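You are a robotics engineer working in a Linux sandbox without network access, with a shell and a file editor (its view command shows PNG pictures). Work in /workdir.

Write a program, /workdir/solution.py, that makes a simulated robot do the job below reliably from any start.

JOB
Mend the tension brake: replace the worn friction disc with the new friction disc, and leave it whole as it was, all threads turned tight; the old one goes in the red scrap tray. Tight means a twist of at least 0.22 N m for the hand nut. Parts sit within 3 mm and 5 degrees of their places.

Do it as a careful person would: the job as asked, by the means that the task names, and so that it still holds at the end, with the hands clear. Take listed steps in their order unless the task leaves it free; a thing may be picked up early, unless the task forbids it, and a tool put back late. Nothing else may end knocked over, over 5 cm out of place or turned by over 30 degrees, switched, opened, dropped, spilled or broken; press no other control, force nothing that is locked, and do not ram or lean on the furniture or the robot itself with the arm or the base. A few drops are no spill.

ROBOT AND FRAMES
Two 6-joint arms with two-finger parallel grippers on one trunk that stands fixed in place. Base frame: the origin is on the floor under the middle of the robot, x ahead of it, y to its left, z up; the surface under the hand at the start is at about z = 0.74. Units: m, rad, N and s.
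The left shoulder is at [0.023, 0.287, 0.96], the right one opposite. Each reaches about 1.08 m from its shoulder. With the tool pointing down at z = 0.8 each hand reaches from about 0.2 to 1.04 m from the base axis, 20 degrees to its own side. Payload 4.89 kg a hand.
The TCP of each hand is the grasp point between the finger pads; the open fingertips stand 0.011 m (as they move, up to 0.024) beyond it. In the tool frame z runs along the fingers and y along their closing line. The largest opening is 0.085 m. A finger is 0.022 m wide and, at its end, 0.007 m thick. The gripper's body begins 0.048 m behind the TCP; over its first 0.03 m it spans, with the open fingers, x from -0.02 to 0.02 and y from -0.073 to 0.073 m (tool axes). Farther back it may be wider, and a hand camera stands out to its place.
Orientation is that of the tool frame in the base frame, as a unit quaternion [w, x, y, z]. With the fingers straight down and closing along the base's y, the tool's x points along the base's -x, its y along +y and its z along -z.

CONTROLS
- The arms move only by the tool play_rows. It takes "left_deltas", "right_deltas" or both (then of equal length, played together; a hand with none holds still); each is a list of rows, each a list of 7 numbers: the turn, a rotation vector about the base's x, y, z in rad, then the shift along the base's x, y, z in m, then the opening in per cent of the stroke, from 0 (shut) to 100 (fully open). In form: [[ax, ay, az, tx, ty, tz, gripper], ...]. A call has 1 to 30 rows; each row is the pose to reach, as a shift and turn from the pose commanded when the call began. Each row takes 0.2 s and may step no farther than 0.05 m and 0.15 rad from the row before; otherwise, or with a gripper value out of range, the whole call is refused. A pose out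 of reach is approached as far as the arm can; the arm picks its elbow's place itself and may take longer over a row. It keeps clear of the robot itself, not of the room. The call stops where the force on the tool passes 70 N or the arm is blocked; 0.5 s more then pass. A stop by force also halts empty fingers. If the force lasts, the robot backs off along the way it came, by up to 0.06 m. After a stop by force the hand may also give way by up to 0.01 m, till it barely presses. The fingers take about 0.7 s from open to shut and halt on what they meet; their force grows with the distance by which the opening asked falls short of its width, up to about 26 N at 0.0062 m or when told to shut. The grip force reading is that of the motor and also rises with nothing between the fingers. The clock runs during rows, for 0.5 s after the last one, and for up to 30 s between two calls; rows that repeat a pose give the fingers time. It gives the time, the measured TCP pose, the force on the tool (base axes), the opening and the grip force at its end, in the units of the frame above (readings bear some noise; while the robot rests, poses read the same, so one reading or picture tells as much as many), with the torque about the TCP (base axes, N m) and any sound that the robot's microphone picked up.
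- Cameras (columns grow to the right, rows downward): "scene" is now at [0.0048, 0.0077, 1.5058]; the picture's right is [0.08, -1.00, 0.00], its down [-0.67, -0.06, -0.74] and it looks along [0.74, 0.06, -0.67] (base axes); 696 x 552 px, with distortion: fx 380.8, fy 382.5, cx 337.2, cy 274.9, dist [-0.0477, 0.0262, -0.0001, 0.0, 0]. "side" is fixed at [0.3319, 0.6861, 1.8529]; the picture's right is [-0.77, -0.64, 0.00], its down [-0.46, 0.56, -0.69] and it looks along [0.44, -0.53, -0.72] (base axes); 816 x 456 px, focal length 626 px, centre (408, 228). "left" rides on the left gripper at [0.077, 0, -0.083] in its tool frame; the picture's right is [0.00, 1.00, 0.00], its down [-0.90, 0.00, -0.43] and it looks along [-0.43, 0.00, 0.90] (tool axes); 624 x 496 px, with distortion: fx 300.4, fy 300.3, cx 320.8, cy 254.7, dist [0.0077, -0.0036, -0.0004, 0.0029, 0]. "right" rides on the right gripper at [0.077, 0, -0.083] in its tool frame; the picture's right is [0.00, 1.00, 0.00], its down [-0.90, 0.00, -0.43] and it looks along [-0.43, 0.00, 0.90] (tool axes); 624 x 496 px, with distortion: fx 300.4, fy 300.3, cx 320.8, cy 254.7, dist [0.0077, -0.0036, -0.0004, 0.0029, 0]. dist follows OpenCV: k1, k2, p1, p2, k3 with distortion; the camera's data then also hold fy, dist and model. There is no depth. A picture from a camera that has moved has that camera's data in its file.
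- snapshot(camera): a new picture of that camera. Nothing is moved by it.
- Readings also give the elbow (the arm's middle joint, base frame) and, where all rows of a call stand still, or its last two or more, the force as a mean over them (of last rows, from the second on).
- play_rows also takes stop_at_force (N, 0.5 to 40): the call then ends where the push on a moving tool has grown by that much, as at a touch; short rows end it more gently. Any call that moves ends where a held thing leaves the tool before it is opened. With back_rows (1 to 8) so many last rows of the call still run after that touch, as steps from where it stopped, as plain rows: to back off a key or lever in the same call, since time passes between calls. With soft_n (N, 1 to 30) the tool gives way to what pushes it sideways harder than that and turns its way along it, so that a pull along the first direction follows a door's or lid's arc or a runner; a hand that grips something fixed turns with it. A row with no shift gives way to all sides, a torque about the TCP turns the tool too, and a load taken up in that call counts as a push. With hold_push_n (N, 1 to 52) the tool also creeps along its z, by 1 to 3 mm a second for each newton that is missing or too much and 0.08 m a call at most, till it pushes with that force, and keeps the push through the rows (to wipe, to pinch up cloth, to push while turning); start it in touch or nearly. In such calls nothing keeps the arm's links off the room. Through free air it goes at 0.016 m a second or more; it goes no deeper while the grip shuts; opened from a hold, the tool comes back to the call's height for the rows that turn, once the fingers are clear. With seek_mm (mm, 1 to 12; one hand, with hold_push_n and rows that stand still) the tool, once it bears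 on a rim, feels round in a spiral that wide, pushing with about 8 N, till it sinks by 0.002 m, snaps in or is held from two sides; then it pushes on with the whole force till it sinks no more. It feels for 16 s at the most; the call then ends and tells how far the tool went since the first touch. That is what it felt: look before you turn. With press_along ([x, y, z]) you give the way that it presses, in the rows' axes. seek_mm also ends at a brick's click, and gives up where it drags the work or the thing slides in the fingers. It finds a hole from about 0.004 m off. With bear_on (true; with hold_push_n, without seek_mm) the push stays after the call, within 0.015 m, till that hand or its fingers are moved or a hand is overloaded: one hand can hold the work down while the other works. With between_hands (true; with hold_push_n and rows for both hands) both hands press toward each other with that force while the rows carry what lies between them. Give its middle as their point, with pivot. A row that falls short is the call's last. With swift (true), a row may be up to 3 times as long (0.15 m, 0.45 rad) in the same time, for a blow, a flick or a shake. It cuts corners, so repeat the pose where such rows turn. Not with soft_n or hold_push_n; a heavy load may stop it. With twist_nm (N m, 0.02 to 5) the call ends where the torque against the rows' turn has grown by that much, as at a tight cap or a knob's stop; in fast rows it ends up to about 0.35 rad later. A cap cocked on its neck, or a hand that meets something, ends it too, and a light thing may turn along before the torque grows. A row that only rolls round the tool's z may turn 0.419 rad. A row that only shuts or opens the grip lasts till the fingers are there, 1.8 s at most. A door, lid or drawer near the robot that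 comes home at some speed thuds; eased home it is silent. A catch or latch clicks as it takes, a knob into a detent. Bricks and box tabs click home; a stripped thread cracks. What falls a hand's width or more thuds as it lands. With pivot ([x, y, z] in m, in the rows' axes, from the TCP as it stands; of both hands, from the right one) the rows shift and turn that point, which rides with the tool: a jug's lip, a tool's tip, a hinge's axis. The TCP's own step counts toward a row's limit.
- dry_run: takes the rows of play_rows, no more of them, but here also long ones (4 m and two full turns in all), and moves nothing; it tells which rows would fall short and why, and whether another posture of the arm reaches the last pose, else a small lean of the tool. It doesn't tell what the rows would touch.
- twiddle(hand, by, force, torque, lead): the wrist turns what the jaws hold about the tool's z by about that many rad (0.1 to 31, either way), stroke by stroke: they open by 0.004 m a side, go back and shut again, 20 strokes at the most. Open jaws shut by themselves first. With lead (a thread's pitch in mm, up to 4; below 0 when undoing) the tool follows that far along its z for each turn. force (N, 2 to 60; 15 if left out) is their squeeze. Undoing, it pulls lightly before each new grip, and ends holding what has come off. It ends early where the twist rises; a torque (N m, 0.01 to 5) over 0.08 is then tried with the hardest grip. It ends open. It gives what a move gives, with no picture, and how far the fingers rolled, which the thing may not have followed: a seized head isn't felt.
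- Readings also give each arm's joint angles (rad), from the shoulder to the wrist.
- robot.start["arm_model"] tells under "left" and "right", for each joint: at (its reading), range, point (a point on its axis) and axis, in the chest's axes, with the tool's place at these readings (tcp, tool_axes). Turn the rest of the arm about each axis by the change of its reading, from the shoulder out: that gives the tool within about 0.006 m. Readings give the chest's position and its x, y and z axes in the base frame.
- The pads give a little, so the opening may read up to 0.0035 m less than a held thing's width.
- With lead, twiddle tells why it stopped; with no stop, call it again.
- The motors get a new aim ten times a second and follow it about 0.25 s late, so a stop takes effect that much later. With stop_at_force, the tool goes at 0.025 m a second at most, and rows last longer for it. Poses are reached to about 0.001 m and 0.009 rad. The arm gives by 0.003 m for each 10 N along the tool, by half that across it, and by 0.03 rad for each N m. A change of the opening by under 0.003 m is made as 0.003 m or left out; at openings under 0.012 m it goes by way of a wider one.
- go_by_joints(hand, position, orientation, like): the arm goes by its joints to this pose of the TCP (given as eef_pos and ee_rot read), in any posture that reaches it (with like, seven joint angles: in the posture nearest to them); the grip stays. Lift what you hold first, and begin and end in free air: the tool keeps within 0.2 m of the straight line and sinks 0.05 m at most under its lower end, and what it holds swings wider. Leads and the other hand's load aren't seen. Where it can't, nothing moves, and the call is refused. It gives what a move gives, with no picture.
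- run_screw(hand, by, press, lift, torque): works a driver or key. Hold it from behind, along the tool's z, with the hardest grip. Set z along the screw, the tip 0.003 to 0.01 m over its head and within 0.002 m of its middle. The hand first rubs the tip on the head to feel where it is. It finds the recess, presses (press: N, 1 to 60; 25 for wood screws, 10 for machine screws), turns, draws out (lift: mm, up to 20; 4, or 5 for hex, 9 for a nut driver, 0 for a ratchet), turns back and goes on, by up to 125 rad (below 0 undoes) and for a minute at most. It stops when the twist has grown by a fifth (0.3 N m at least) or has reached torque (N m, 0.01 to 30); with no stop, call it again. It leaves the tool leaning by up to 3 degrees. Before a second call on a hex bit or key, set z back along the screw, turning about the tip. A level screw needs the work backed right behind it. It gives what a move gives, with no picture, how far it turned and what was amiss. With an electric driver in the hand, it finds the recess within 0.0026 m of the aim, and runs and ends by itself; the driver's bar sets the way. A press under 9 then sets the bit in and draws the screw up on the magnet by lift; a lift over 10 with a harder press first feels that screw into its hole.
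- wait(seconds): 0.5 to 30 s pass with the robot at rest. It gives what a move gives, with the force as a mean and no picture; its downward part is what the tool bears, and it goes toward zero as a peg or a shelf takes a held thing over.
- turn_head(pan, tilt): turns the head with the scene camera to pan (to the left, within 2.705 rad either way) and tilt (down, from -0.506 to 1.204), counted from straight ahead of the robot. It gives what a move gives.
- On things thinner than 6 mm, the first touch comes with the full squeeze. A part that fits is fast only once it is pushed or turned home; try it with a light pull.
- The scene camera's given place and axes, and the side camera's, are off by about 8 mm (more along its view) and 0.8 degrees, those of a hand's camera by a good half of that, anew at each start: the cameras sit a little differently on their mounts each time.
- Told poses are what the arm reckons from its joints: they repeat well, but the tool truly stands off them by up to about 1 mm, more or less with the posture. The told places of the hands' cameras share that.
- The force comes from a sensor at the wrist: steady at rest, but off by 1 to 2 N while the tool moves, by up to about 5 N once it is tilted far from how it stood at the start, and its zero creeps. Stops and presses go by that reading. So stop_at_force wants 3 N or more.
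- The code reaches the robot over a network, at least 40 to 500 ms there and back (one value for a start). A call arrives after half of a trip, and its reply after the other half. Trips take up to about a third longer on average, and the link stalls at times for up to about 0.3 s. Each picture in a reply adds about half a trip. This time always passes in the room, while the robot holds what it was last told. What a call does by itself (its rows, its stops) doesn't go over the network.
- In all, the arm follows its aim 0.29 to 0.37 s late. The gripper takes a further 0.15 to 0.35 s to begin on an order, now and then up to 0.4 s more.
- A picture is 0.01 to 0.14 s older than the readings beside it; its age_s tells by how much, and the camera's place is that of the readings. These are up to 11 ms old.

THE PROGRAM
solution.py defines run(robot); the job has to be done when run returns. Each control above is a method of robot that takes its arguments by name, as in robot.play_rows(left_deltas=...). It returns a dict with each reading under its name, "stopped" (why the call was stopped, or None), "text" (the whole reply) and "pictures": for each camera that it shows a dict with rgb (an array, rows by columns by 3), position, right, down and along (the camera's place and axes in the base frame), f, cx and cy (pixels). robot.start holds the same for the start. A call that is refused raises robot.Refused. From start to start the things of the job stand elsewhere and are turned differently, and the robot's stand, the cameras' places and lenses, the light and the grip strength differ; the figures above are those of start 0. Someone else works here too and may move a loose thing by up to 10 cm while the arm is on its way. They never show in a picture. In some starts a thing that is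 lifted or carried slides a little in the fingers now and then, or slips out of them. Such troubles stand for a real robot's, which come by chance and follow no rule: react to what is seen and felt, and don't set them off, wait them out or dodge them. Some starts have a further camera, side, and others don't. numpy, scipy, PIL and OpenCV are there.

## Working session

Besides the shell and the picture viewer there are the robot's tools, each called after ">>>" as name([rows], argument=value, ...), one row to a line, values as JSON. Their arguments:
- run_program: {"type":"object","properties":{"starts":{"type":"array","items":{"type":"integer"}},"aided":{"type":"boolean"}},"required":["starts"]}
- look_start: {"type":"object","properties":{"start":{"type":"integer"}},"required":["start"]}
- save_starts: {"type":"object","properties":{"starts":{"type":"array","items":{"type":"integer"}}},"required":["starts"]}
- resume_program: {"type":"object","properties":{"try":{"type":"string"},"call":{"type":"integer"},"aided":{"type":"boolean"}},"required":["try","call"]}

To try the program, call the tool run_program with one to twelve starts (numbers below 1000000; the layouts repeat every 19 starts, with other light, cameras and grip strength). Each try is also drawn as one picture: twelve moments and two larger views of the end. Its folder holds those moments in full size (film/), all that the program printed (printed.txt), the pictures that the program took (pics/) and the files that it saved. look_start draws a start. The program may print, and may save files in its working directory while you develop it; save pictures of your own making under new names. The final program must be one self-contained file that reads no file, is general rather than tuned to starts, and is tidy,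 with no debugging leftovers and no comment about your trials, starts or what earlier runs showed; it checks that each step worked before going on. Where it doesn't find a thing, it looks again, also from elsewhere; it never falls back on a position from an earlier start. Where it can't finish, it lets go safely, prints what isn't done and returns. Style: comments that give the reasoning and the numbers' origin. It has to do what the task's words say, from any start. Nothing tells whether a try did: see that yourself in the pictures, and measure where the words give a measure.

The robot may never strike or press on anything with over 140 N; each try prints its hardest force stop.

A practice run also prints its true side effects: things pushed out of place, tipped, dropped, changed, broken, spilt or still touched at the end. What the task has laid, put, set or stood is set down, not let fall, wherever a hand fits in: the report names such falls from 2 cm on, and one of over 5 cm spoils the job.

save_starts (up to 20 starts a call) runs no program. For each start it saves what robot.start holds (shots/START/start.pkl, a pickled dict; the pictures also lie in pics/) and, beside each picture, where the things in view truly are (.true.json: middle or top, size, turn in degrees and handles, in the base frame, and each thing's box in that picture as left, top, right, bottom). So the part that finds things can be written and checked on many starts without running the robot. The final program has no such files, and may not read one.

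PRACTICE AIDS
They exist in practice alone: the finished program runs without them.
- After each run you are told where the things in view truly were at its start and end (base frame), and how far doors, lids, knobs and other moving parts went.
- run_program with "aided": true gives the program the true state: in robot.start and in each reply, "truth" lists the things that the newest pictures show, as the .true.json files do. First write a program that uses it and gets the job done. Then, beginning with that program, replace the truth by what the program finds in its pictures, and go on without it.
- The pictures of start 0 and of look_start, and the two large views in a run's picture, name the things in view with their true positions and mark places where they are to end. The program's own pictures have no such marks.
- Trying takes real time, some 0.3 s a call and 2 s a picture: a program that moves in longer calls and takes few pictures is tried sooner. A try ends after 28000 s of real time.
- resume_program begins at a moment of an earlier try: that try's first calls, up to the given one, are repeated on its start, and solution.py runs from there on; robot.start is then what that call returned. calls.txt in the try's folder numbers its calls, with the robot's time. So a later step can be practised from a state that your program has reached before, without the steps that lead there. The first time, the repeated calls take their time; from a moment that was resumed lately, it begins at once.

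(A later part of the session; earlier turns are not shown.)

View /workdir/v/scenes0.png

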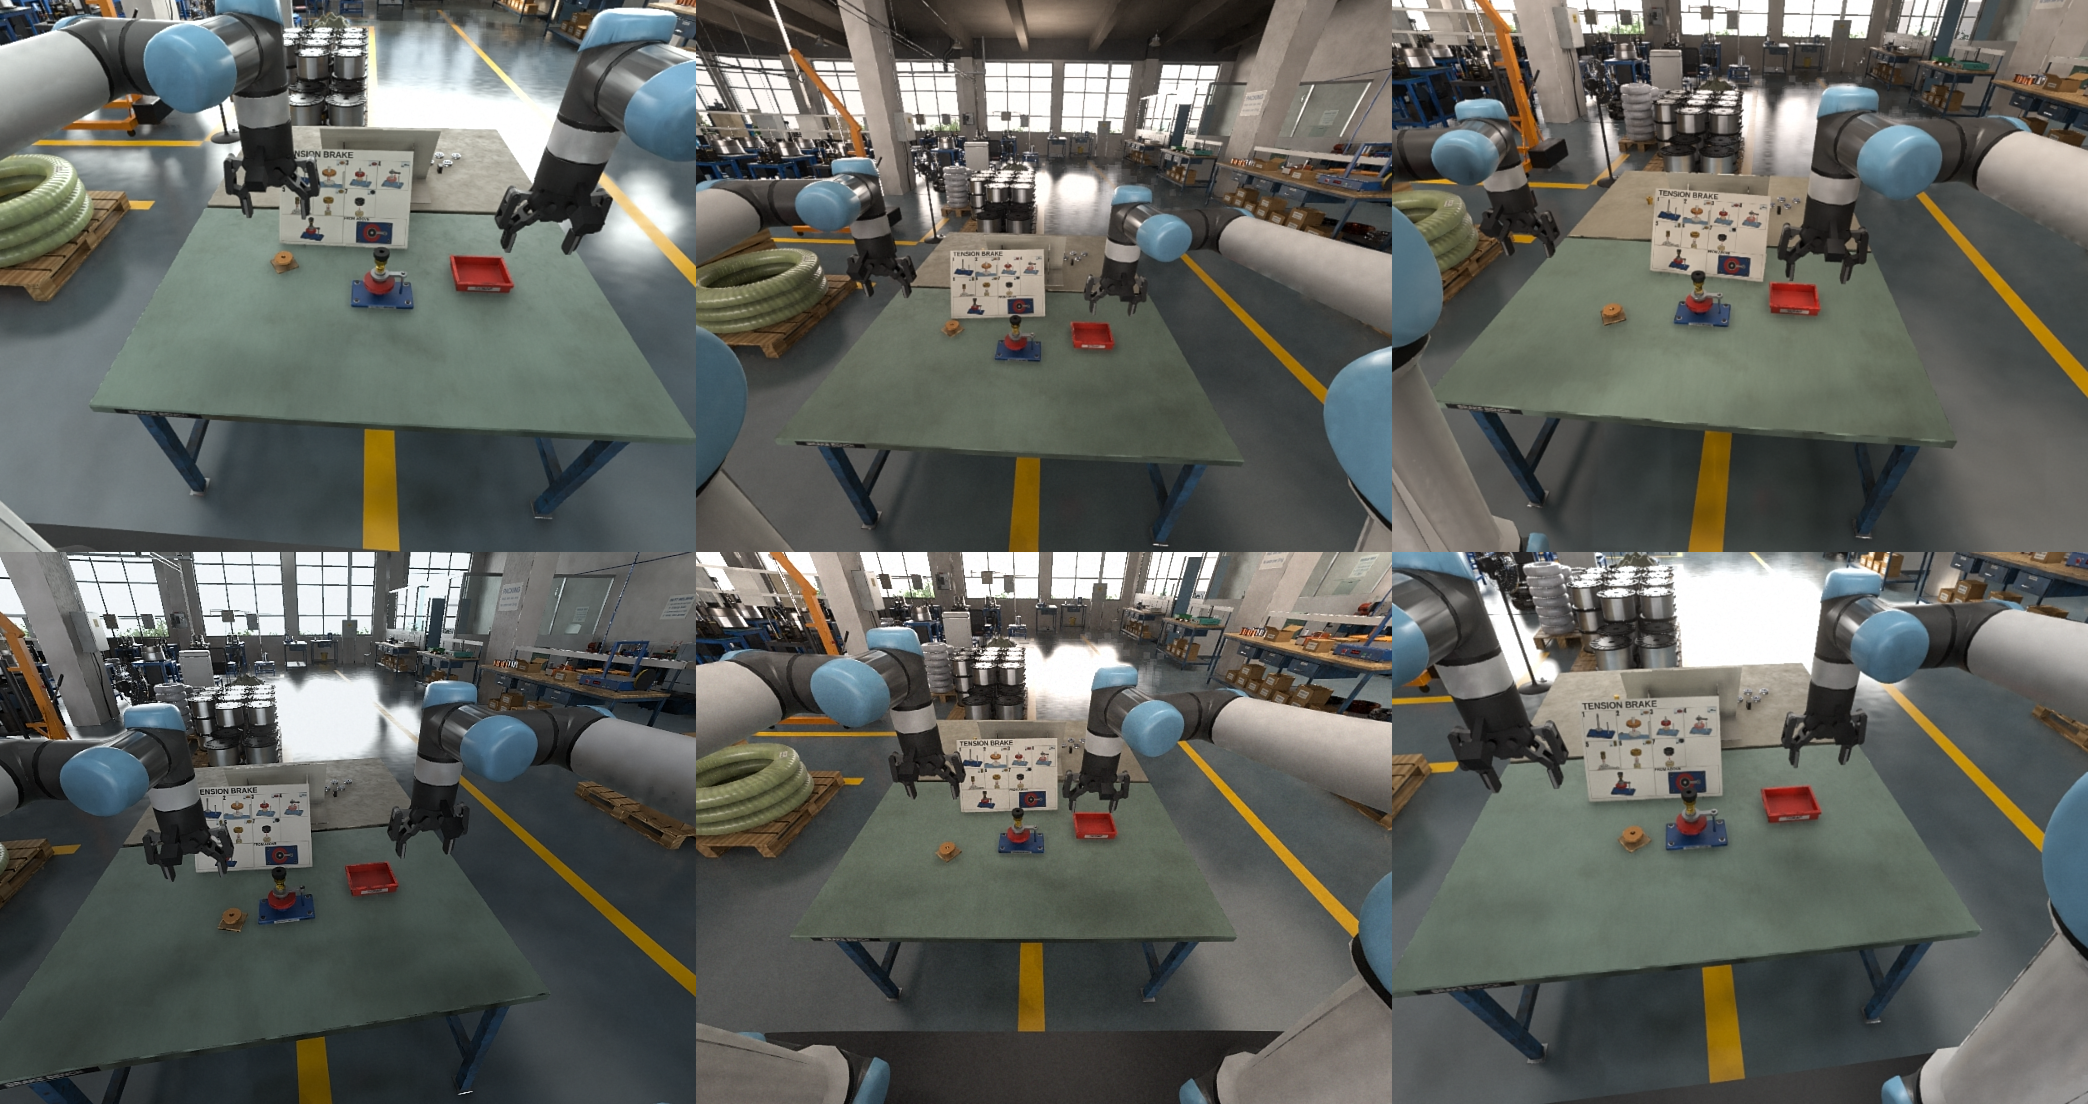

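View /workdir/v/side0.png

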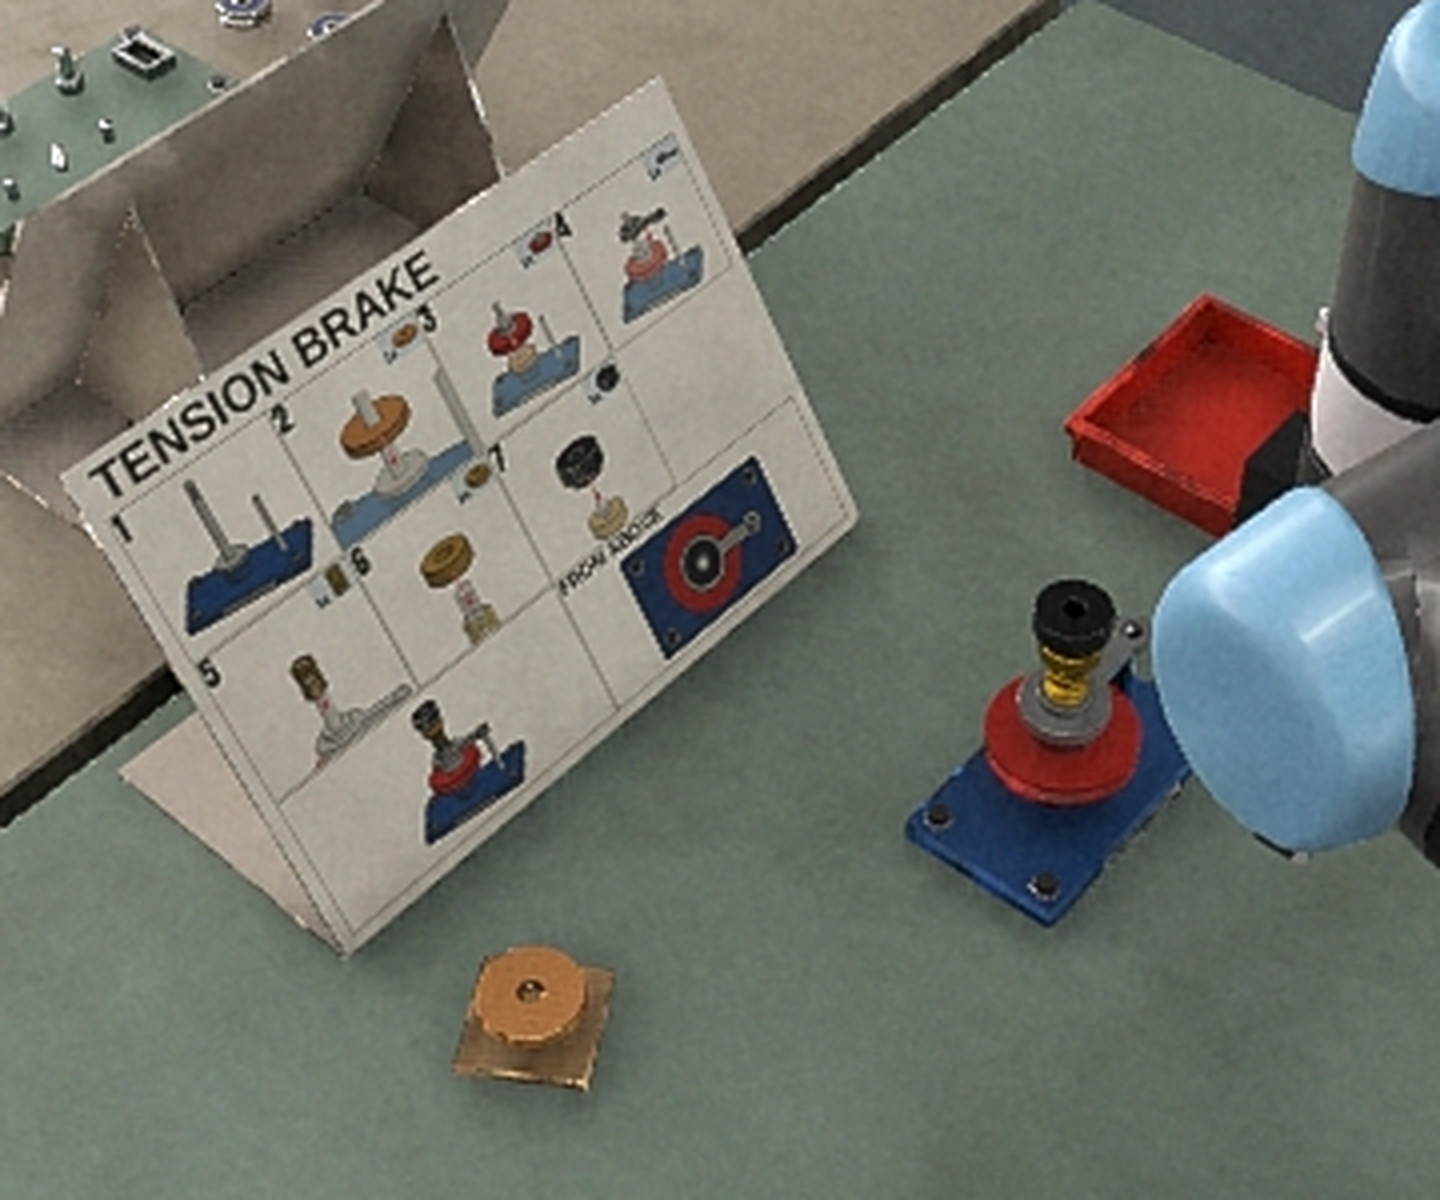

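```bash
cd /workdir; mkdir -p dev; cat > dev/base0.py <<'E'
import numpy as np, cv2, pickle
from scipy.spatial.transform import Rotation as Rot
np.set_printoptions(precision=4, suppress=True, linewidth=160)
def quat2R(q): return Rot.from_quat([q[1],q[2],q[3],q[0]]).as_matrix()
def R2quat(R):
    q=Rot.from_matrix(R).as_quat(); return [q[3],q[0],q[1],q[2]]
def rv(v): return Rot.from_rotvec(v).as_matrix()
DOWN=np.diag([-1.,1.,-1.])
def toolR(az,tilt,roll=0.):
    """tool leaning by tilt (deg) so that it points toward azimuth az; roll 0: camera under/behind"""
    return rv([0,0,np.radians(az)])@rv([0,-np.radians(tilt),0])@DOWN@rv([0,0,np.radians(roll)])
class Hand:
    def __init__(s,robot,name):
        s.robot=robot; s.n=name; s.r=robot.start; s.grip=min(100.,s.gap/0.085*100)
    @property
    def p(s): return np.array(s.r[s.n+'_eef_pos'])
    @property
    def R(s): return quat2R(s.r[s.n+'_ee_rot'])
    @property
    def f(s): return np.array(s.r[s.n+'_contact_force'])
    @property
    def tq(s): return np.array(s.r[s.n+'_wrist_torque'])
    @property
    def gap(s): return s.r[s.n+'_finger_gap']
    @property
    def q(s): return np.array(s.r[s.n+'_joint angles'])
    def rows(s,rows,**k):
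        s.r=s.robot.play_rows(**{s.n+'_deltas':[list(map(float,r)) for r in rows]},**k)
        return s.r
    def show(s,tag=''):
        print(tag,s.n,'t',s.r['time_s'],'p',s.p,'f',s.f,'tq',s.tq,'gap',s.gap,'gf',s.r[s.n+'_grasp_force'],'stop',s.r['stopped'])
    def move(s,p=None,R=None,grip=None,step=0.04,astep=0.13,hold=0,**k):
        if grip is not None: s.grip=grip
        p=s.p if p is None else np.array(p,float); R=s.R if R is None else R
        while True:
            d=p-s.p; w=Rot.from_matrix(R@s.R.T).as_rotvec()
            n=int(max(1,np.ceil(np.linalg.norm(d)/step),np.ceil(np.linalg.norm(w)/astep)))
            m=min(n,30-hold)
            rows=[[*(w*(i+1)/n),*(d*(i+1)/n),s.grip] for i in range(m)]
            rows+= [rows[-1]]*hold
            s.rows(rows,**k)
            if m==n or s.r['stopped']: return s.r
    def joints(s,p,R,like=None):
        k={} if like is None else {'like':list(map(float,like))}
        s.r=s.robot.go_by_joints(hand=s.n,position=list(map(float,p)),orientation=list(map(float,R2quat(R))),**k); return s.r
    def snap(s,cam=None):
        cam=cam or s.n
        return s.robot.snapshot(camera=cam)['pictures'][cam]
def truth(r): return {t['name']:t for t in (r['truth']['things'] if isinstance(r['truth'],dict) else r['truth'])}
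CAMP=np.array([0.077,0,-0.083]); CAMA=np.array([-0.43,0,0.903])
def lookpose(target,R,dist):
    return np.array(target)-R@(CAMP+CAMA*dist)
E
cat > dev/e1.py <<'E'
def run(robot):
    L=Hand(robot,'left'); Rr=Hand(robot,'right')
    print(robot.start.get('truth'))
    c=np.array([0.78,0.15,0.83])
    r=L.move([0.65,0.2,1.05],toolR(0,0)); print(r['text']); print(r.keys(), list(r['pictures']))
    for az,t,roll,d,z in [(0,0,0,0.25,0.85),(0,20,0,0.22,0.85),(0,45,0,0.24,0.84),(-40,45,0,0.24,0.84)]:
        R=toolR(az,t,roll); p=lookpose([c[0],c[1],z],R,d)
        L.move(p,R); L.show(); print(p); 
        r=robot.snapshot(camera='left'); print(r['text'])
    robot.snapshot(camera='side')
    # board
    R=toolR(0,30); L.move([0.65,0.25,1.05],R); L.move([0.86,0.25,0.98],R);L.show(); L.snap()
    # gripper seen by the other hand
    L.move([0.6,0.15,1.05],toolR(0,0))
    R=toolR(70,60); Rr.move(lookpose([0.6,0.15,1.13],R,0.3),R); Rr.show(); Rr.snap()
    L.move([0.6,0.15,1.05],toolR(-90,0)); Rr.snap()
    L.move([0.6,0.15,1.05],toolR(-20,0),grip=40); Rr.snap()
    robot.snapshot(camera='scene')
E
cat dev/base0.py dev/e1.py > solution.py
```

```text
(no output)
```

>>> run_program(starts=[8], aided=true)

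```text
start 8: the program ran to its end; ended at 26 s after 21 calls; force stops 0; side effects: none; picture: runs/002_start8/film.png
truly, at the start (base frame, m): new friction disc middle [0.755, 0.324, 0.766], turned -5.0 degrees; brake drum middle [0.78, 0.15, 0.804], turned -90.0 degrees; pressure plate middle [0.78, 0.126, 0.827], turned -90.0 degrees; brake spring middle [0.78, 0.15, 0.851], turned -90.0 degrees; thrust collar middle [0.78, 0.15, 0.872], turned -90.0 degrees; hand nut middle [0.78, 0.15, 0.889], turned -90.0 degrees; red scrap tray top [0.87, -0.15, 0.745], turned -90.0 degrees
truly, at the end (base frame, m): new friction disc middle [0.755, 0.324, 0.766], turned -5.0 degrees; brake drum middle [0.78, 0.15, 0.804], turned -90.0 degrees; pressure plate middle [0.78, 0.126, 0.827], turned -90.0 degrees; brake spring middle [0.78, 0.15, 0.851], turned -90.0 degrees; thrust collar middle [0.78, 0.15, 0.872], turned -90.0 degrees; hand nut middle [0.78, 0.15, 0.889], turned -90.0 degrees; red scrap tray top [0.87, -0.15, 0.745], turned -90.0 degrees; disc peg middle [0.755, 0.324, 0.758], turned -95.0 degrees
ize': [0.022, 0.022, 0.032], 'yaw': -90.0, 'tilt': 0, 'foot_top_z': [0.835, 0.867]}, {'name': 'thrust collar', 'centre': [0.78, 0.15, 0.872], 'size': [0.034, 0.034, 0.011], 'yaw': -90.0, 'tilt': 0, 'foot_top_z': [0.867, 0.878]}, {'name': 'hand nut', 'centre': [0.78, 0.15, 0.889], 'size': [0.041, 0.041, 0.022], 'yaw': -90.0, 'tilt': 0, 'foot_top_z': [0.878, 0.9]}, {'name': 'red scrap tray', 'top': [0.87, -0.15, 0.745], 'size': [0.138, 0.108], 'yaw': -90.0}]
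time_s: 2.8
left_eef_pos: [0.6494, 0.2004, 1.051]
left_ee_rot: [0.0, 0.0, 1.0, -0.001]
left_contact_force: [0.0, -0.4, 0.0]
left_wrist_torque: [0.07, 0.02, -0.01]
left_finger_gap: 0.0853
left_grasp_force: 0.1
left_joint angles: [0.141, 0.309, 0.0, 1.447, 1.756, 1.569, 0.141]
left_elbow: [0.1869, 0.395, 1.3649]
right_eef_pos: [0.552, -0.0954, 1.0963]
right_ee_rot: [0.0, 0.0, 1.0, 0.001]
right_contact_force: [0.2, -0.1, -0.4]
right_wrist_torque: [0.03, 0.01, 0.0]
right_finger_gap: 0.0853
right_grasp_force: 0.0
right_joint angles: [0.354, 0.199, 0.0, 1.471, 1.669, 1.569, 0.353]
right_elbow: [0.136, -0.3841, 1.3769]
left joints allow a turn about the tool's z of: [3.142, -2.793]
chest position: [0.0001, -0.0002, 0.9602]
chest axes: [[1.0, 0.0, 0.0], [0.0, 1.0, 0.0], [0.0, 0.0, 1.0]]
head pan, tilt: [0.15, 0.724]
dict_keys(['stopped', 'text', 'time_s', 'left_eef_pos', 'left_ee_rot', 'left_contact_force', 'left_wrist_torque', 'left_finger_gap', 'left_grasp_force', 'left_joint angles', 'left_elbow', 'right_eef_pos', 'right_ee_rot', 'right_contact_force', 'right_wrist_torque', 'right_finger_gap', 'right_grasp_force', 'right_joint angles', 'right_elbow', "left joints allow a turn about the tool's z of", 'chest position', 'chest axes', 'head pan, tilt', 'truth', 'pictures']) []
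 left t 4.2 p [0.7494 0.1498 0.9928] f [-0.4 -0.2  0.2] tq [ 0.04 -0.05 -0.01] gap 0.0853 gf 0.0 stop None
[0.7495 0.15   0.9928]
taken
 left t 6.5 p [0.7245 0.1497 0.9514] f [0.  0.1 0.6] tq [-0.01  0.02  0.01] gap 0.0853 gf 0.0 stop None
[0.7239 0.15   0.9527]
taken
 left t 8.1 p [0.6671 0.1496 0.9161] f [0.9 0.2 0.7] tq [-0.01  0.13  0.02] gap 0.0853 gf 0.0 stop None
[0.6669 0.15   0.916 ]
taken
 left t 10.1 p [0.6931 0.2225 0.9166] f [0.6 0.1 0.9] tq [0.11 0.04 0.01] gap 0.0853 gf 0.0 stop None
[0.6934 0.2227 0.916 ]
taken
 left t 14.1 p [0.86   0.2498 0.9812] f [-0.1 -0.5  1.1] tq [0.05 0.05 0.04] gap 0.0853 gf 0.1 stop None
 right t 19.7 p [ 0.5356 -0.0272  1.18  ] f [ 1.5 -0.9  2.7] tq [-0.25  0.27  0.21] gap 0.0853 gf 0.0 stop None
```

```bash
cd /workdir; ls -R runs/002_start8; cat runs/002_start8/calls.txt | cut -c1-200; cat > dev/mont.py <<'E'
import sys
from PIL import Image, ImageDraw
# mont.py out cols scale files... (file may carry :l,t,r,b)
out,cols,sc=sys.argv[1],int(sys.argv[2]),float(sys.argv[3]); ims=[]
for f in sys.argv[4:]:
    box=None
    if ':' in f: f,b=f.split(':'); box=tuple(map(int,b.split(',')))
    im=Image.open(f).convert('RGB')
    if box: im=im.crop(box)
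    im=im.resize((int(im.width*sc),int(im.height*sc)),Image.LANCZOS)
    ImageDraw.Draw(im).text((3,3),'/'.join(f.split('/')[-3:]),fill=(255,255,0))
    ims.append(im)
w=max(i.width for i in ims);h=max(i.height for i in ims)
M=Image.new('RGB',(w*cols,h*((len(ims)+cols-1)//cols)))
for k,i in enumerate(ims): M.paste(i,(w*(k%cols),h*(k//cols)))
M.save(out)
E
python3 dev/mont.py v/a.png 2 1.5 $(ls runs/002_start8/pics/*left.png | sed -n 2,5p)
```

```text
runs/002_start8:
calls.txt
film
film.png
pics
printed.txt
solution.py

runs/002_start8/film:
00_0s.png
01_6s.png
02_6s.png
03_12s.png
04_12s.png
05_20s.png
06_20s.png
07_26s.png
08_26s.png
09_26s.png
10_26s.png
11_26s.png

runs/002_start8/pics:
000_left.json
000_left.png
000_right.json
000_right.png
000_scene.json
000_scene.png
000_side.json
000_side.png
003_left.json
003_left.png
006_left.json
006_left.png
008_left.json
008_left.png
010_left.json
010_left.png
011_side.json
011_side.png
015_left.json
015_left.png
019_right.json
019_right.png
021_right.json
021_right.png
024_right.json
024_right.png
025_scene.json
025_scene.png
1 2.8 s play_rows
2 4.2 s play_rows
3 4.3 s snapshot
4 6.5 s play_rows
5 6.5 s snapshot
6 8.1 s play_rows
7 8.2 s snapshot
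8 10.1 s play_rows
9 10.2 s snapshot
10 10.3 s snapshot
11 12.2 s play_rows
12 14.1 s play_rows
13 14.1 s snapshot
14 16.4 s play_rows
15 19.7 s play_rows
16 19.8 s snapshot
17 23.1 s play_rows
18 23.2 s snapshot
19 25.9 s play_rows
20 25.9 s snapshot
21 26.1 s snapshot
```

View /workdir/v/a.png

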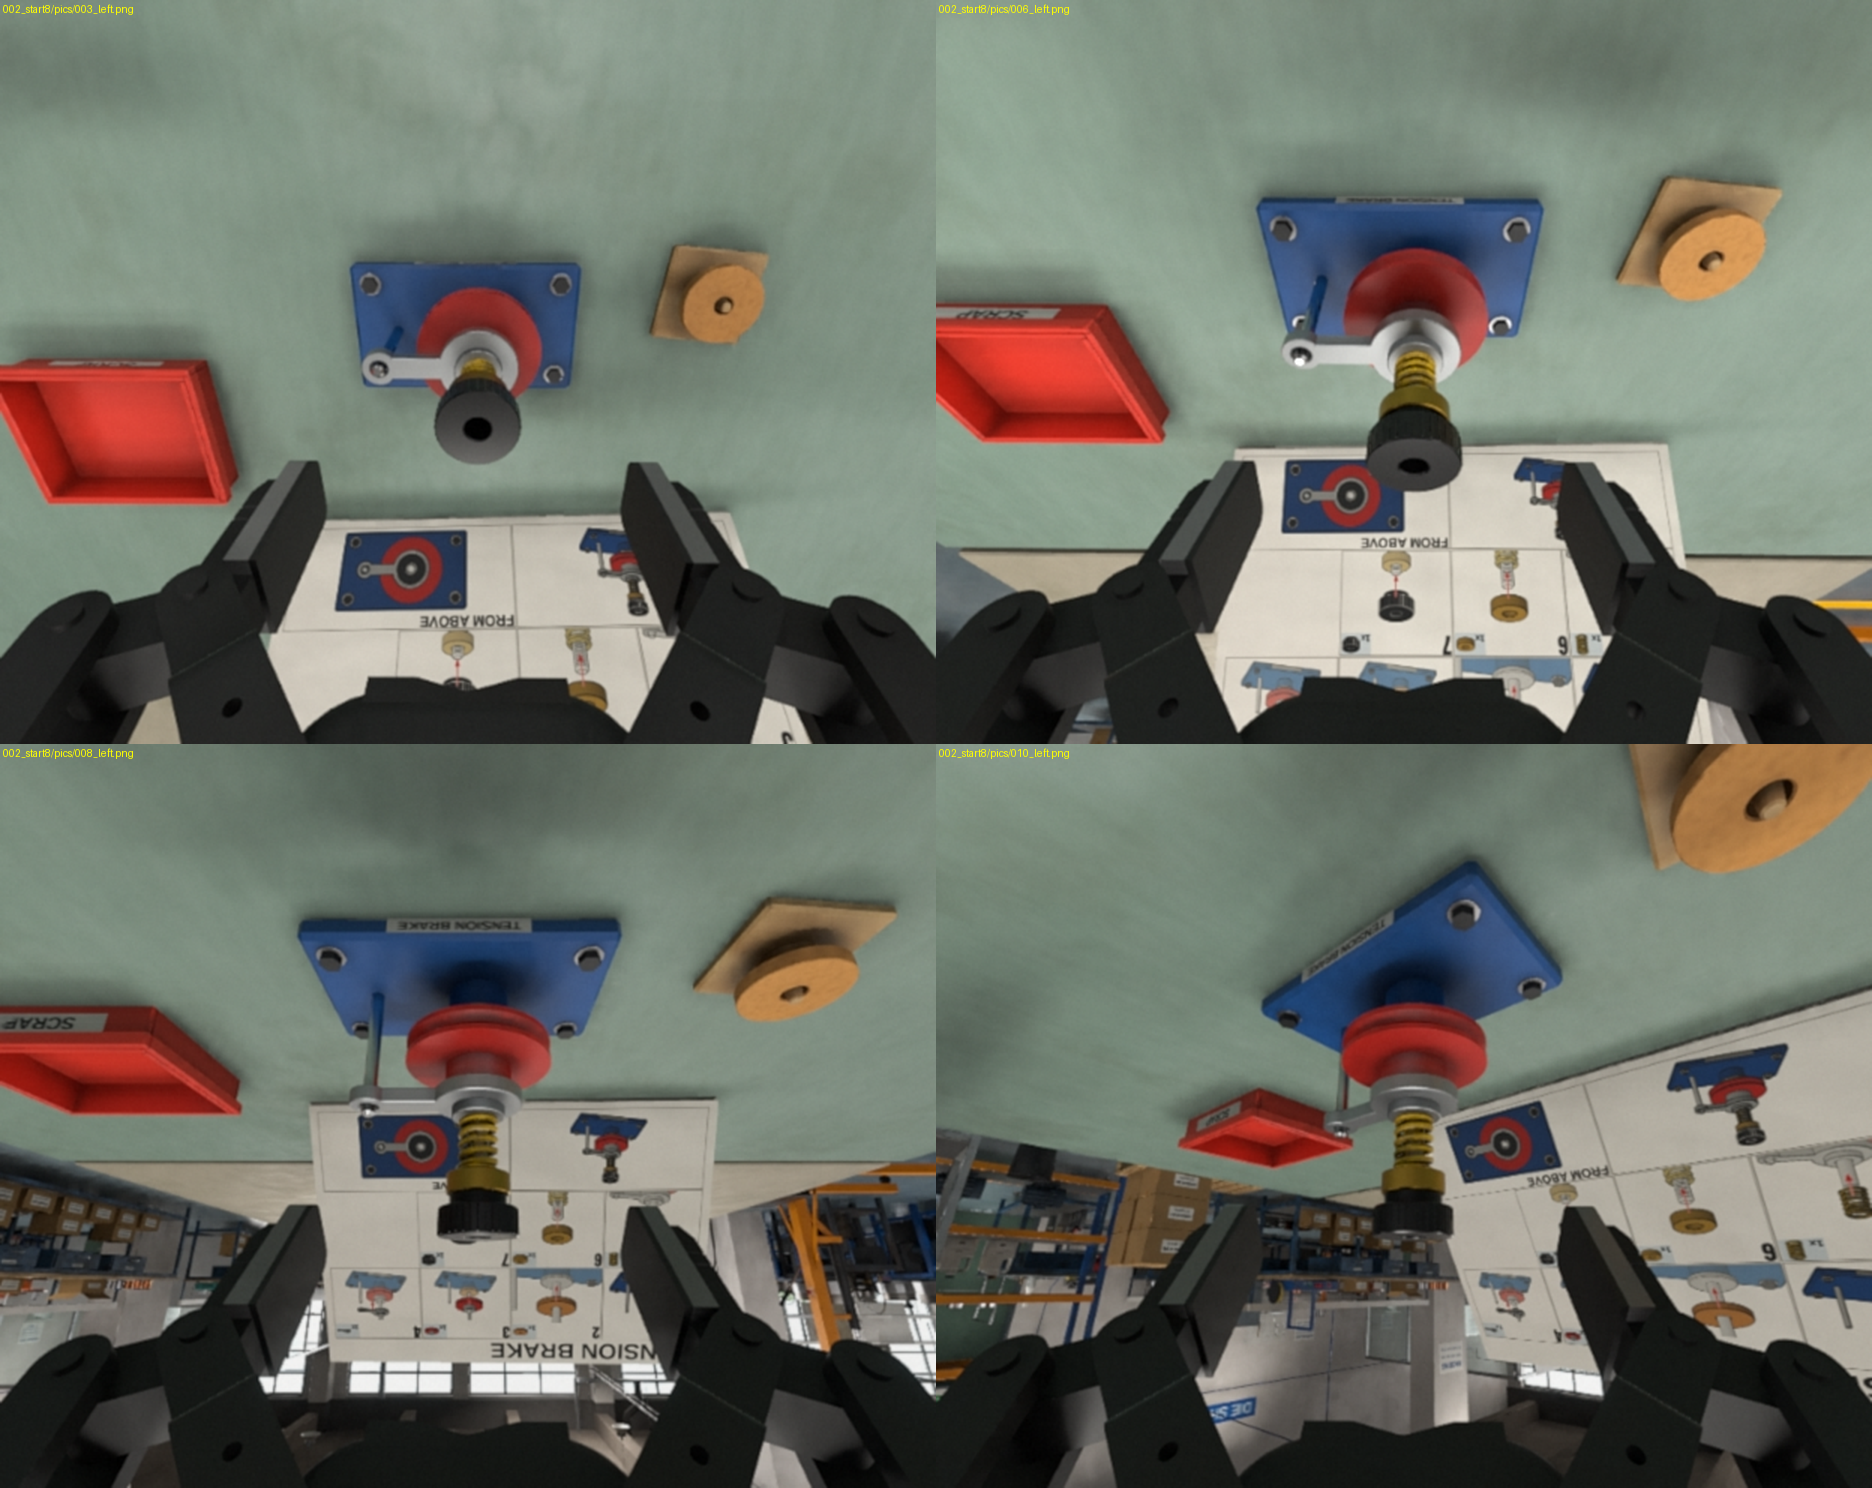

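```bash
cd /workdir; P=runs/002_start8/pics; python3 dev/mont.py v/a.png 2 1.3 $P/015_left.png $P/019_right.png $P/021_right.png $P/024_right.png
```

```text
(no output)
```

View /workdir/v/a.png

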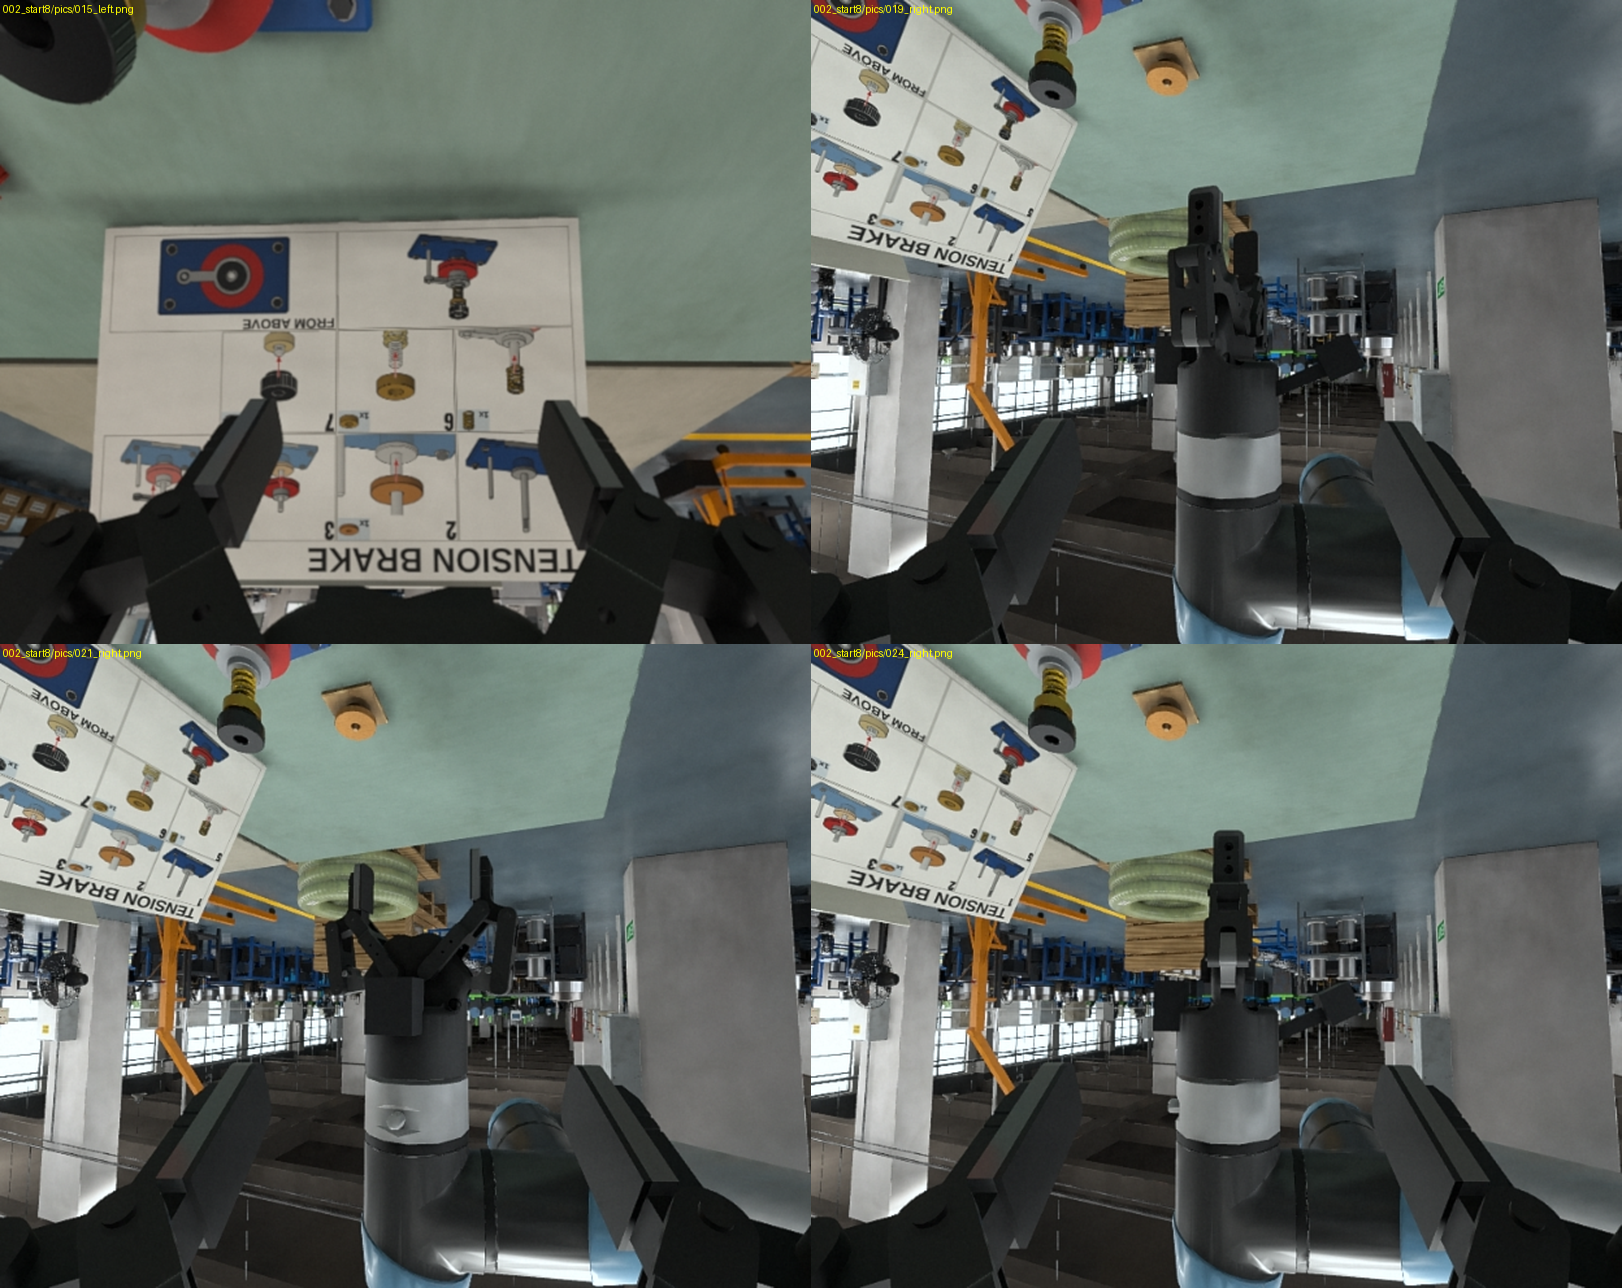

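```bash
cd /workdir; cat > dev/cam.py <<'E'
import json, numpy as np, cv2
from PIL import Image
def load(path):
    d=json.load(open(path.replace('.png','.json')))
    for k in ('position','right','down','along'): d[k]=np.array(d[k])
    d['rgb']=np.array(Image.open(path).convert('RGB')); return d
def proj(c,P):
    P=np.asarray(P,float)-c['position']; z=P@c['along']; x=P@c['right']/z; y=P@c['down']/z
    k1,k2,p1,p2,k3=c.get('dist',[0]*5); r=x*x+y*y; s=1+k1*r+k2*r*r+k3*r**3
    return np.stack([c['cx']+c['f']*(x*s+2*p1*x*y+p2*(r+2*x*x)), c['cy']+c.get('fy',c['f'])*(y*s+p1*(r+2*y*y)+2*p2*x*y)],-1)
def rect(c,o,u,v,ur,vr,res,grid=0.01):
    us=np.arange(ur[0],ur[1],res); vs=np.arange(vr[1],vr[0],-res)
    P=np.asarray(o)+us[None,:,None]*np.asarray(u)+vs[:,None,None]*np.asarray(v)
    m=proj(c,P).astype(np.float32); im=cv2.remap(c['rgb'],m[...,0],m[...,1],cv2.INTER_CUBIC)
    im=(255*(im/255.)**0.7).astype(np.uint8)
    if grid:
        ov=im.copy()
        for g in np.arange(np.ceil(ur[0]/grid)*grid,ur[1],grid):
            x=int(round((g-ur[0])/res)); cv2.line(ov,(x,0),(x,im.shape[0]),(0,255,255),1); cv2.putText(im,'%.0f'%(g*1e3),(x+1,10),0,0.35,(255,255,0))
        for g in np.arange(np.ceil(vr[0]/grid)*grid,vr[1],grid):
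            y=int(round((vr[1]-g)/res)); cv2.line(ov,(0,y),(im.shape[1],y),(0,255,255),1); cv2.putText(im,'%.0f'%(g*1e3),(1,y-1),0,0.35,(255,255,0))
        im=cv2.addWeighted(im,0.75,ov,0.25,0)
    return im
E
cat > /tmp/a.py <<'E'
import sys; sys.path.insert(0,'dev')
from cam import *; from base0 import *
c=load('runs/002_start8/pics/024_right.png'); R=toolR(-20,0)
a=rect(c,[0.6,0.15,1.05],R[:,0],R[:,2],(-0.08,0.12),(-0.2,0.04),0.00025)
c=load('runs/002_start8/pics/021_right.png'); R=toolR(-90,0)
b=rect(c,[0.6,0.15,1.05],R[:,1],R[:,2],(-0.09,0.09),(-0.2,0.04),0.00025)
Image.fromarray(np.hstack([a,b])).save('v/a.png')
E
python3 /tmp/a.py
```

```text
(no output)
```

View /workdir/v/a.png

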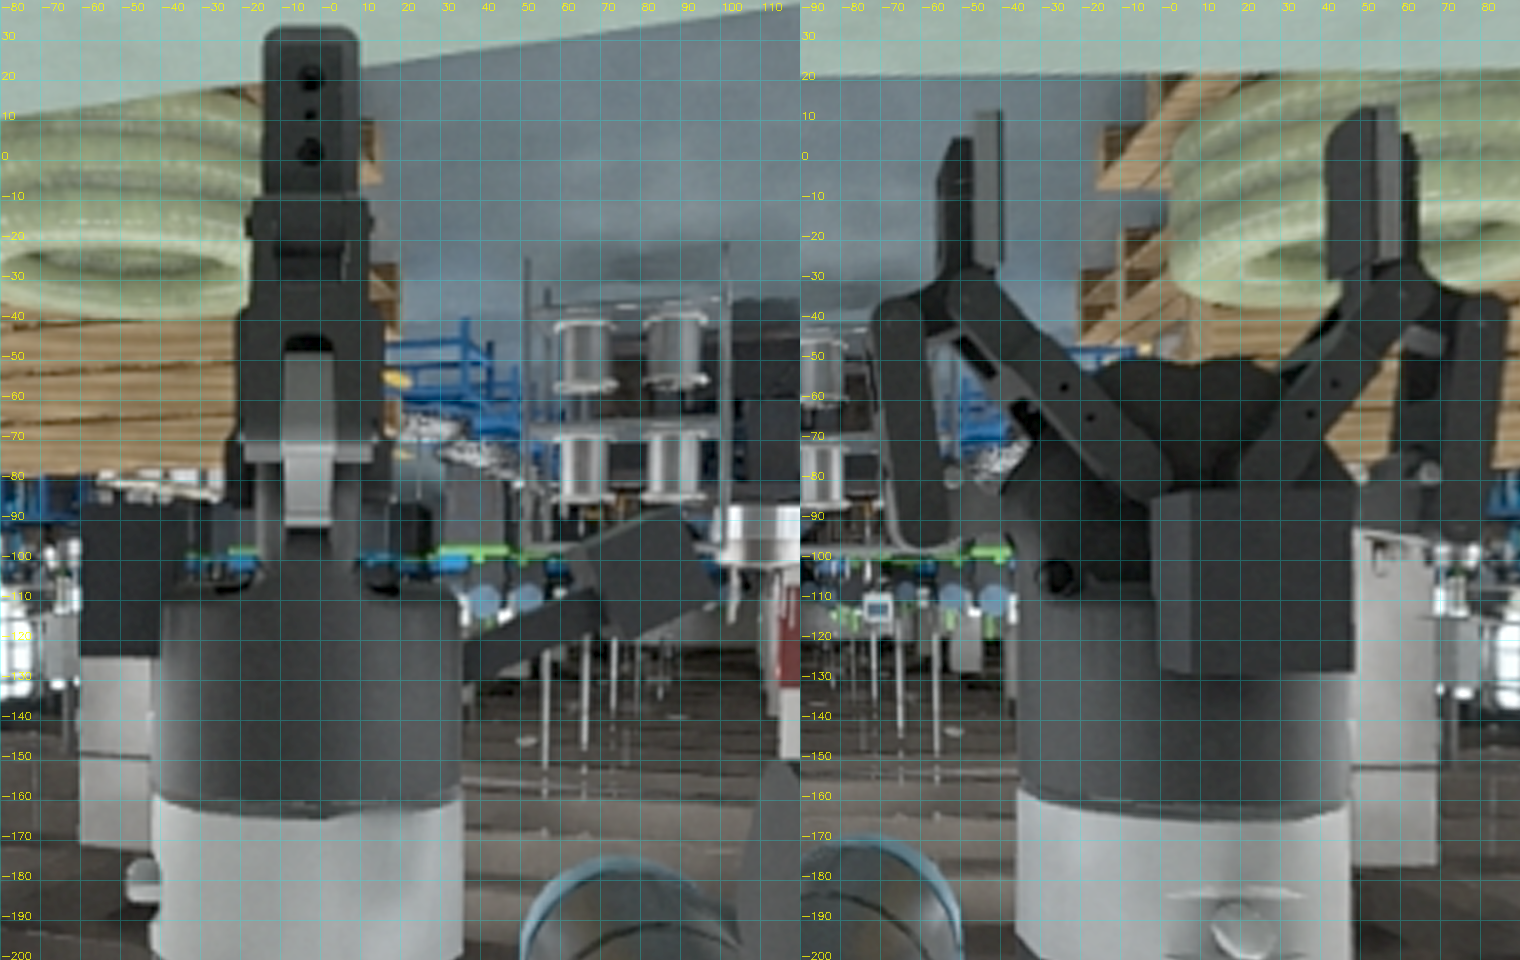

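```bash
cd /workdir; cat > dev/e2.py <<'E'
def pt(r,*names):
    T=truth(r)
    for n in T:
        if not names or any(k in n for k in names): print('   T',n,T[n].get('centre'),T[n].get('size'),T[n].get('yaw'),T[n].get('tilt'),T[n].get('foot_top_z'))
def run(robot):
    L=Hand(robot,'left')
    c=np.array(truth(robot.start)['hand nut']['centre'])
    R=toolR(0,0)
    L.move([c[0],c[1],0.96],R,grip=70); L.move([c[0],c[1],0.905],R,hold=2); L.move([c[0],c[1],0.905],R,hold=2);L.show(); L.snap()
    L.move(grip=0,hold=3); L.show(); L.snap(); pt(L.r,'nut')
    for i in range(8):
        L.r=robot.twiddle(hand='left',by=-6.28,force=30,lead=-2.0); 
        print([l for l in L.r['text'].split('\n') if not l.startswith(('right','chest','head'))]); 
        r=robot.snapshot(camera='left'); pt(r,'nut','collar','spring')
        if L.gap<0.043: break
E
cat dev/base0.py dev/e2.py > solution.py
```

```text
(no output)
```

>>> run_program(starts=[8], aided=true)

```text
start 8: the program ran to its end; ended at 236 s after 18 calls; force stops 0; side effects: tb nut is still touched; picture: runs/003_start8/film.png
truly, at the start (base frame, m): new friction disc middle [0.755, 0.324, 0.766], turned -5.0 degrees; brake drum middle [0.78, 0.15, 0.804], turned -90.0 degrees; pressure plate middle [0.78, 0.126, 0.827], turned -90.0 degrees; brake spring middle [0.78, 0.15, 0.851], turned -90.0 degrees; thrust collar middle [0.78, 0.15, 0.872], turned -90.0 degrees; hand nut middle [0.78, 0.15, 0.889], turned -90.0 degrees; red scrap tray top [0.87, -0.15, 0.745], turned -90.0 degrees
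truly, at the end (base frame, m): new friction disc middle [0.755, 0.324, 0.766], turned -5.0 degrees; brake drum middle [0.78, 0.15, 0.804], turned -90.0 degrees; pressure plate middle [0.78, 0.126, 0.827], turned -90.0 degrees; brake spring middle [0.78, 0.15, 0.851], turned -90.0 degrees; thrust collar middle [0.78, 0.15, 0.872], turned -90.0 degrees; hand nut middle [0.78, 0.15, 0.903], turned -130.0 degrees; red scrap tray top [0.87, -0.15, 0.745], turned -90.0 degrees; disc peg middle [0.755, 0.324, 0.758], turned -95.0 degrees; leaflet middle [1.069, 0.185, 0.873], turned -88.0 degrees; scrap tray middle [0.87, -0.15, 0.757], turned -90.0 degrees
: [0.03, 0.02, 0.01]', 'left_finger_gap: 0.0612', 'left_grasp_force: 0.0', 'left_joint angles: [0.187, 0.738, 0.0, 1.145, 1.88, 1.58, 0.182]', 'left_elbow: [0.3401, 0.36, 1.2739]', 'fingers rolled: -6.283', 'strokes: 4']
   T brake spring [0.78, 0.15, 0.851] [0.022, 0.022, 0.032] -90.0 0 [0.835, 0.867]
   T thrust collar [0.78, 0.15, 0.872] [0.034, 0.034, 0.011] -90.0 0 [0.867, 0.878]
   T hand nut [0.78, 0.15, 0.894] [0.041, 0.041, 0.022] -90.0 0 [0.883, 0.905]
['time_s: 170.2', 'left_eef_pos: [0.7803, 0.1504, 0.9133]', 'left_ee_rot: [-0.002, 0.002, 1.0, 0.004]', 'left_contact_force: [0.2, -0.3, 0.6]', 'left_mean force: [0.09, -0.34, 0.41]', 'left_wrist_torque: [0.04, 0.05, 0.0]', 'left_finger_gap: 0.0612', 'left_grasp_force: 0.1', 'left_joint angles: [0.185, 0.737, 0.0, 1.143, 1.874, 1.58, 0.18]', 'left_elbow: [0.339, 0.36, 1.2751]', 'fingers rolled: -6.283', 'strokes: 4']
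   T brake spring [0.78, 0.15, 0.851] [0.022, 0.022, 0.032] -90.0 0 [0.835, 0.867]
   T thrust collar [0.78, 0.15, 0.872] [0.034, 0.034, 0.011] -90.0 0 [0.867, 0.878]
   T hand nut [0.78, 0.15, 0.896] [0.041, 0.041, 0.022] -90.0 0 [0.885, 0.907]
['time_s: 211.0', 'left_eef_pos: [0.7802, 0.1507, 0.9157]', 'left_ee_rot: [-0.003, 0.003, 1.0, 0.002]', 'left_contact_force: [0.2, 0.0, -0.1]', 'left_mean force: [0.29, -0.11, -0.03]', 'left_wrist_torque: [0.0, 0.04, -0.01]', 'left_finger_gap: 0.0612', 'left_grasp_force: 0.2', 'left_joint angles: [0.183, 0.735, 0.0, 1.138, 1.866, 1.574, 0.178]', 'left_elbow: [0.3391, 0.361, 1.275]', 'fingers rolled: -6.283', 'strokes: 4']
   T brake spring [0.78, 0.15, 0.851] [0.022, 0.022, 0.032] -90.0 0 [0.835, 0.867]
   T thrust collar [0.78, 0.15, 0.872] [0.034, 0.034, 0.011] -90.0 0 [0.867, 0.878]
   T hand nut [0.78, 0.15, 0.898] [0.041, 0.041, 0.022] -90.0 0 [0.887, 0.909]
['time_s: 235.4', 'left_eef_pos: [0.7805, 0.1503, 0.922]', 'left_ee_rot: [0.001, 0.939, -0.344, -0.004]', 'left_contact_force: [0.0, 0.1, -1.1]', 'left_wrist_torque: [-0.01, 0.03, -0.03]', 'left_finger_gap: 0.0413', 'left_grasp_force: 45.2', 'left_joint angles: [0.183, 0.731, 0.0, 1.129, 1.852, 1.569, 2.62]', 'left_elbow: [0.3381, 0.362, 1.2762]', 'fingers rolled: -5.585', 'strokes: 3', 'stopped: it has come off its thread and is still held']
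   T brake spring [0.78, 0.15, 0.851] [0.022, 0.022, 0.032] -90.0 0 [0.835, 0.867]
   T thrust collar [0.78, 0.15, 0.872] [0.034, 0.034, 0.011] -90.0 0 [0.867, 0.878]
   T hand nut [0.78, 0.15, 0.903] [0.041, 0.041, 0.022] -130.0 1 [0.892, 0.915]
```

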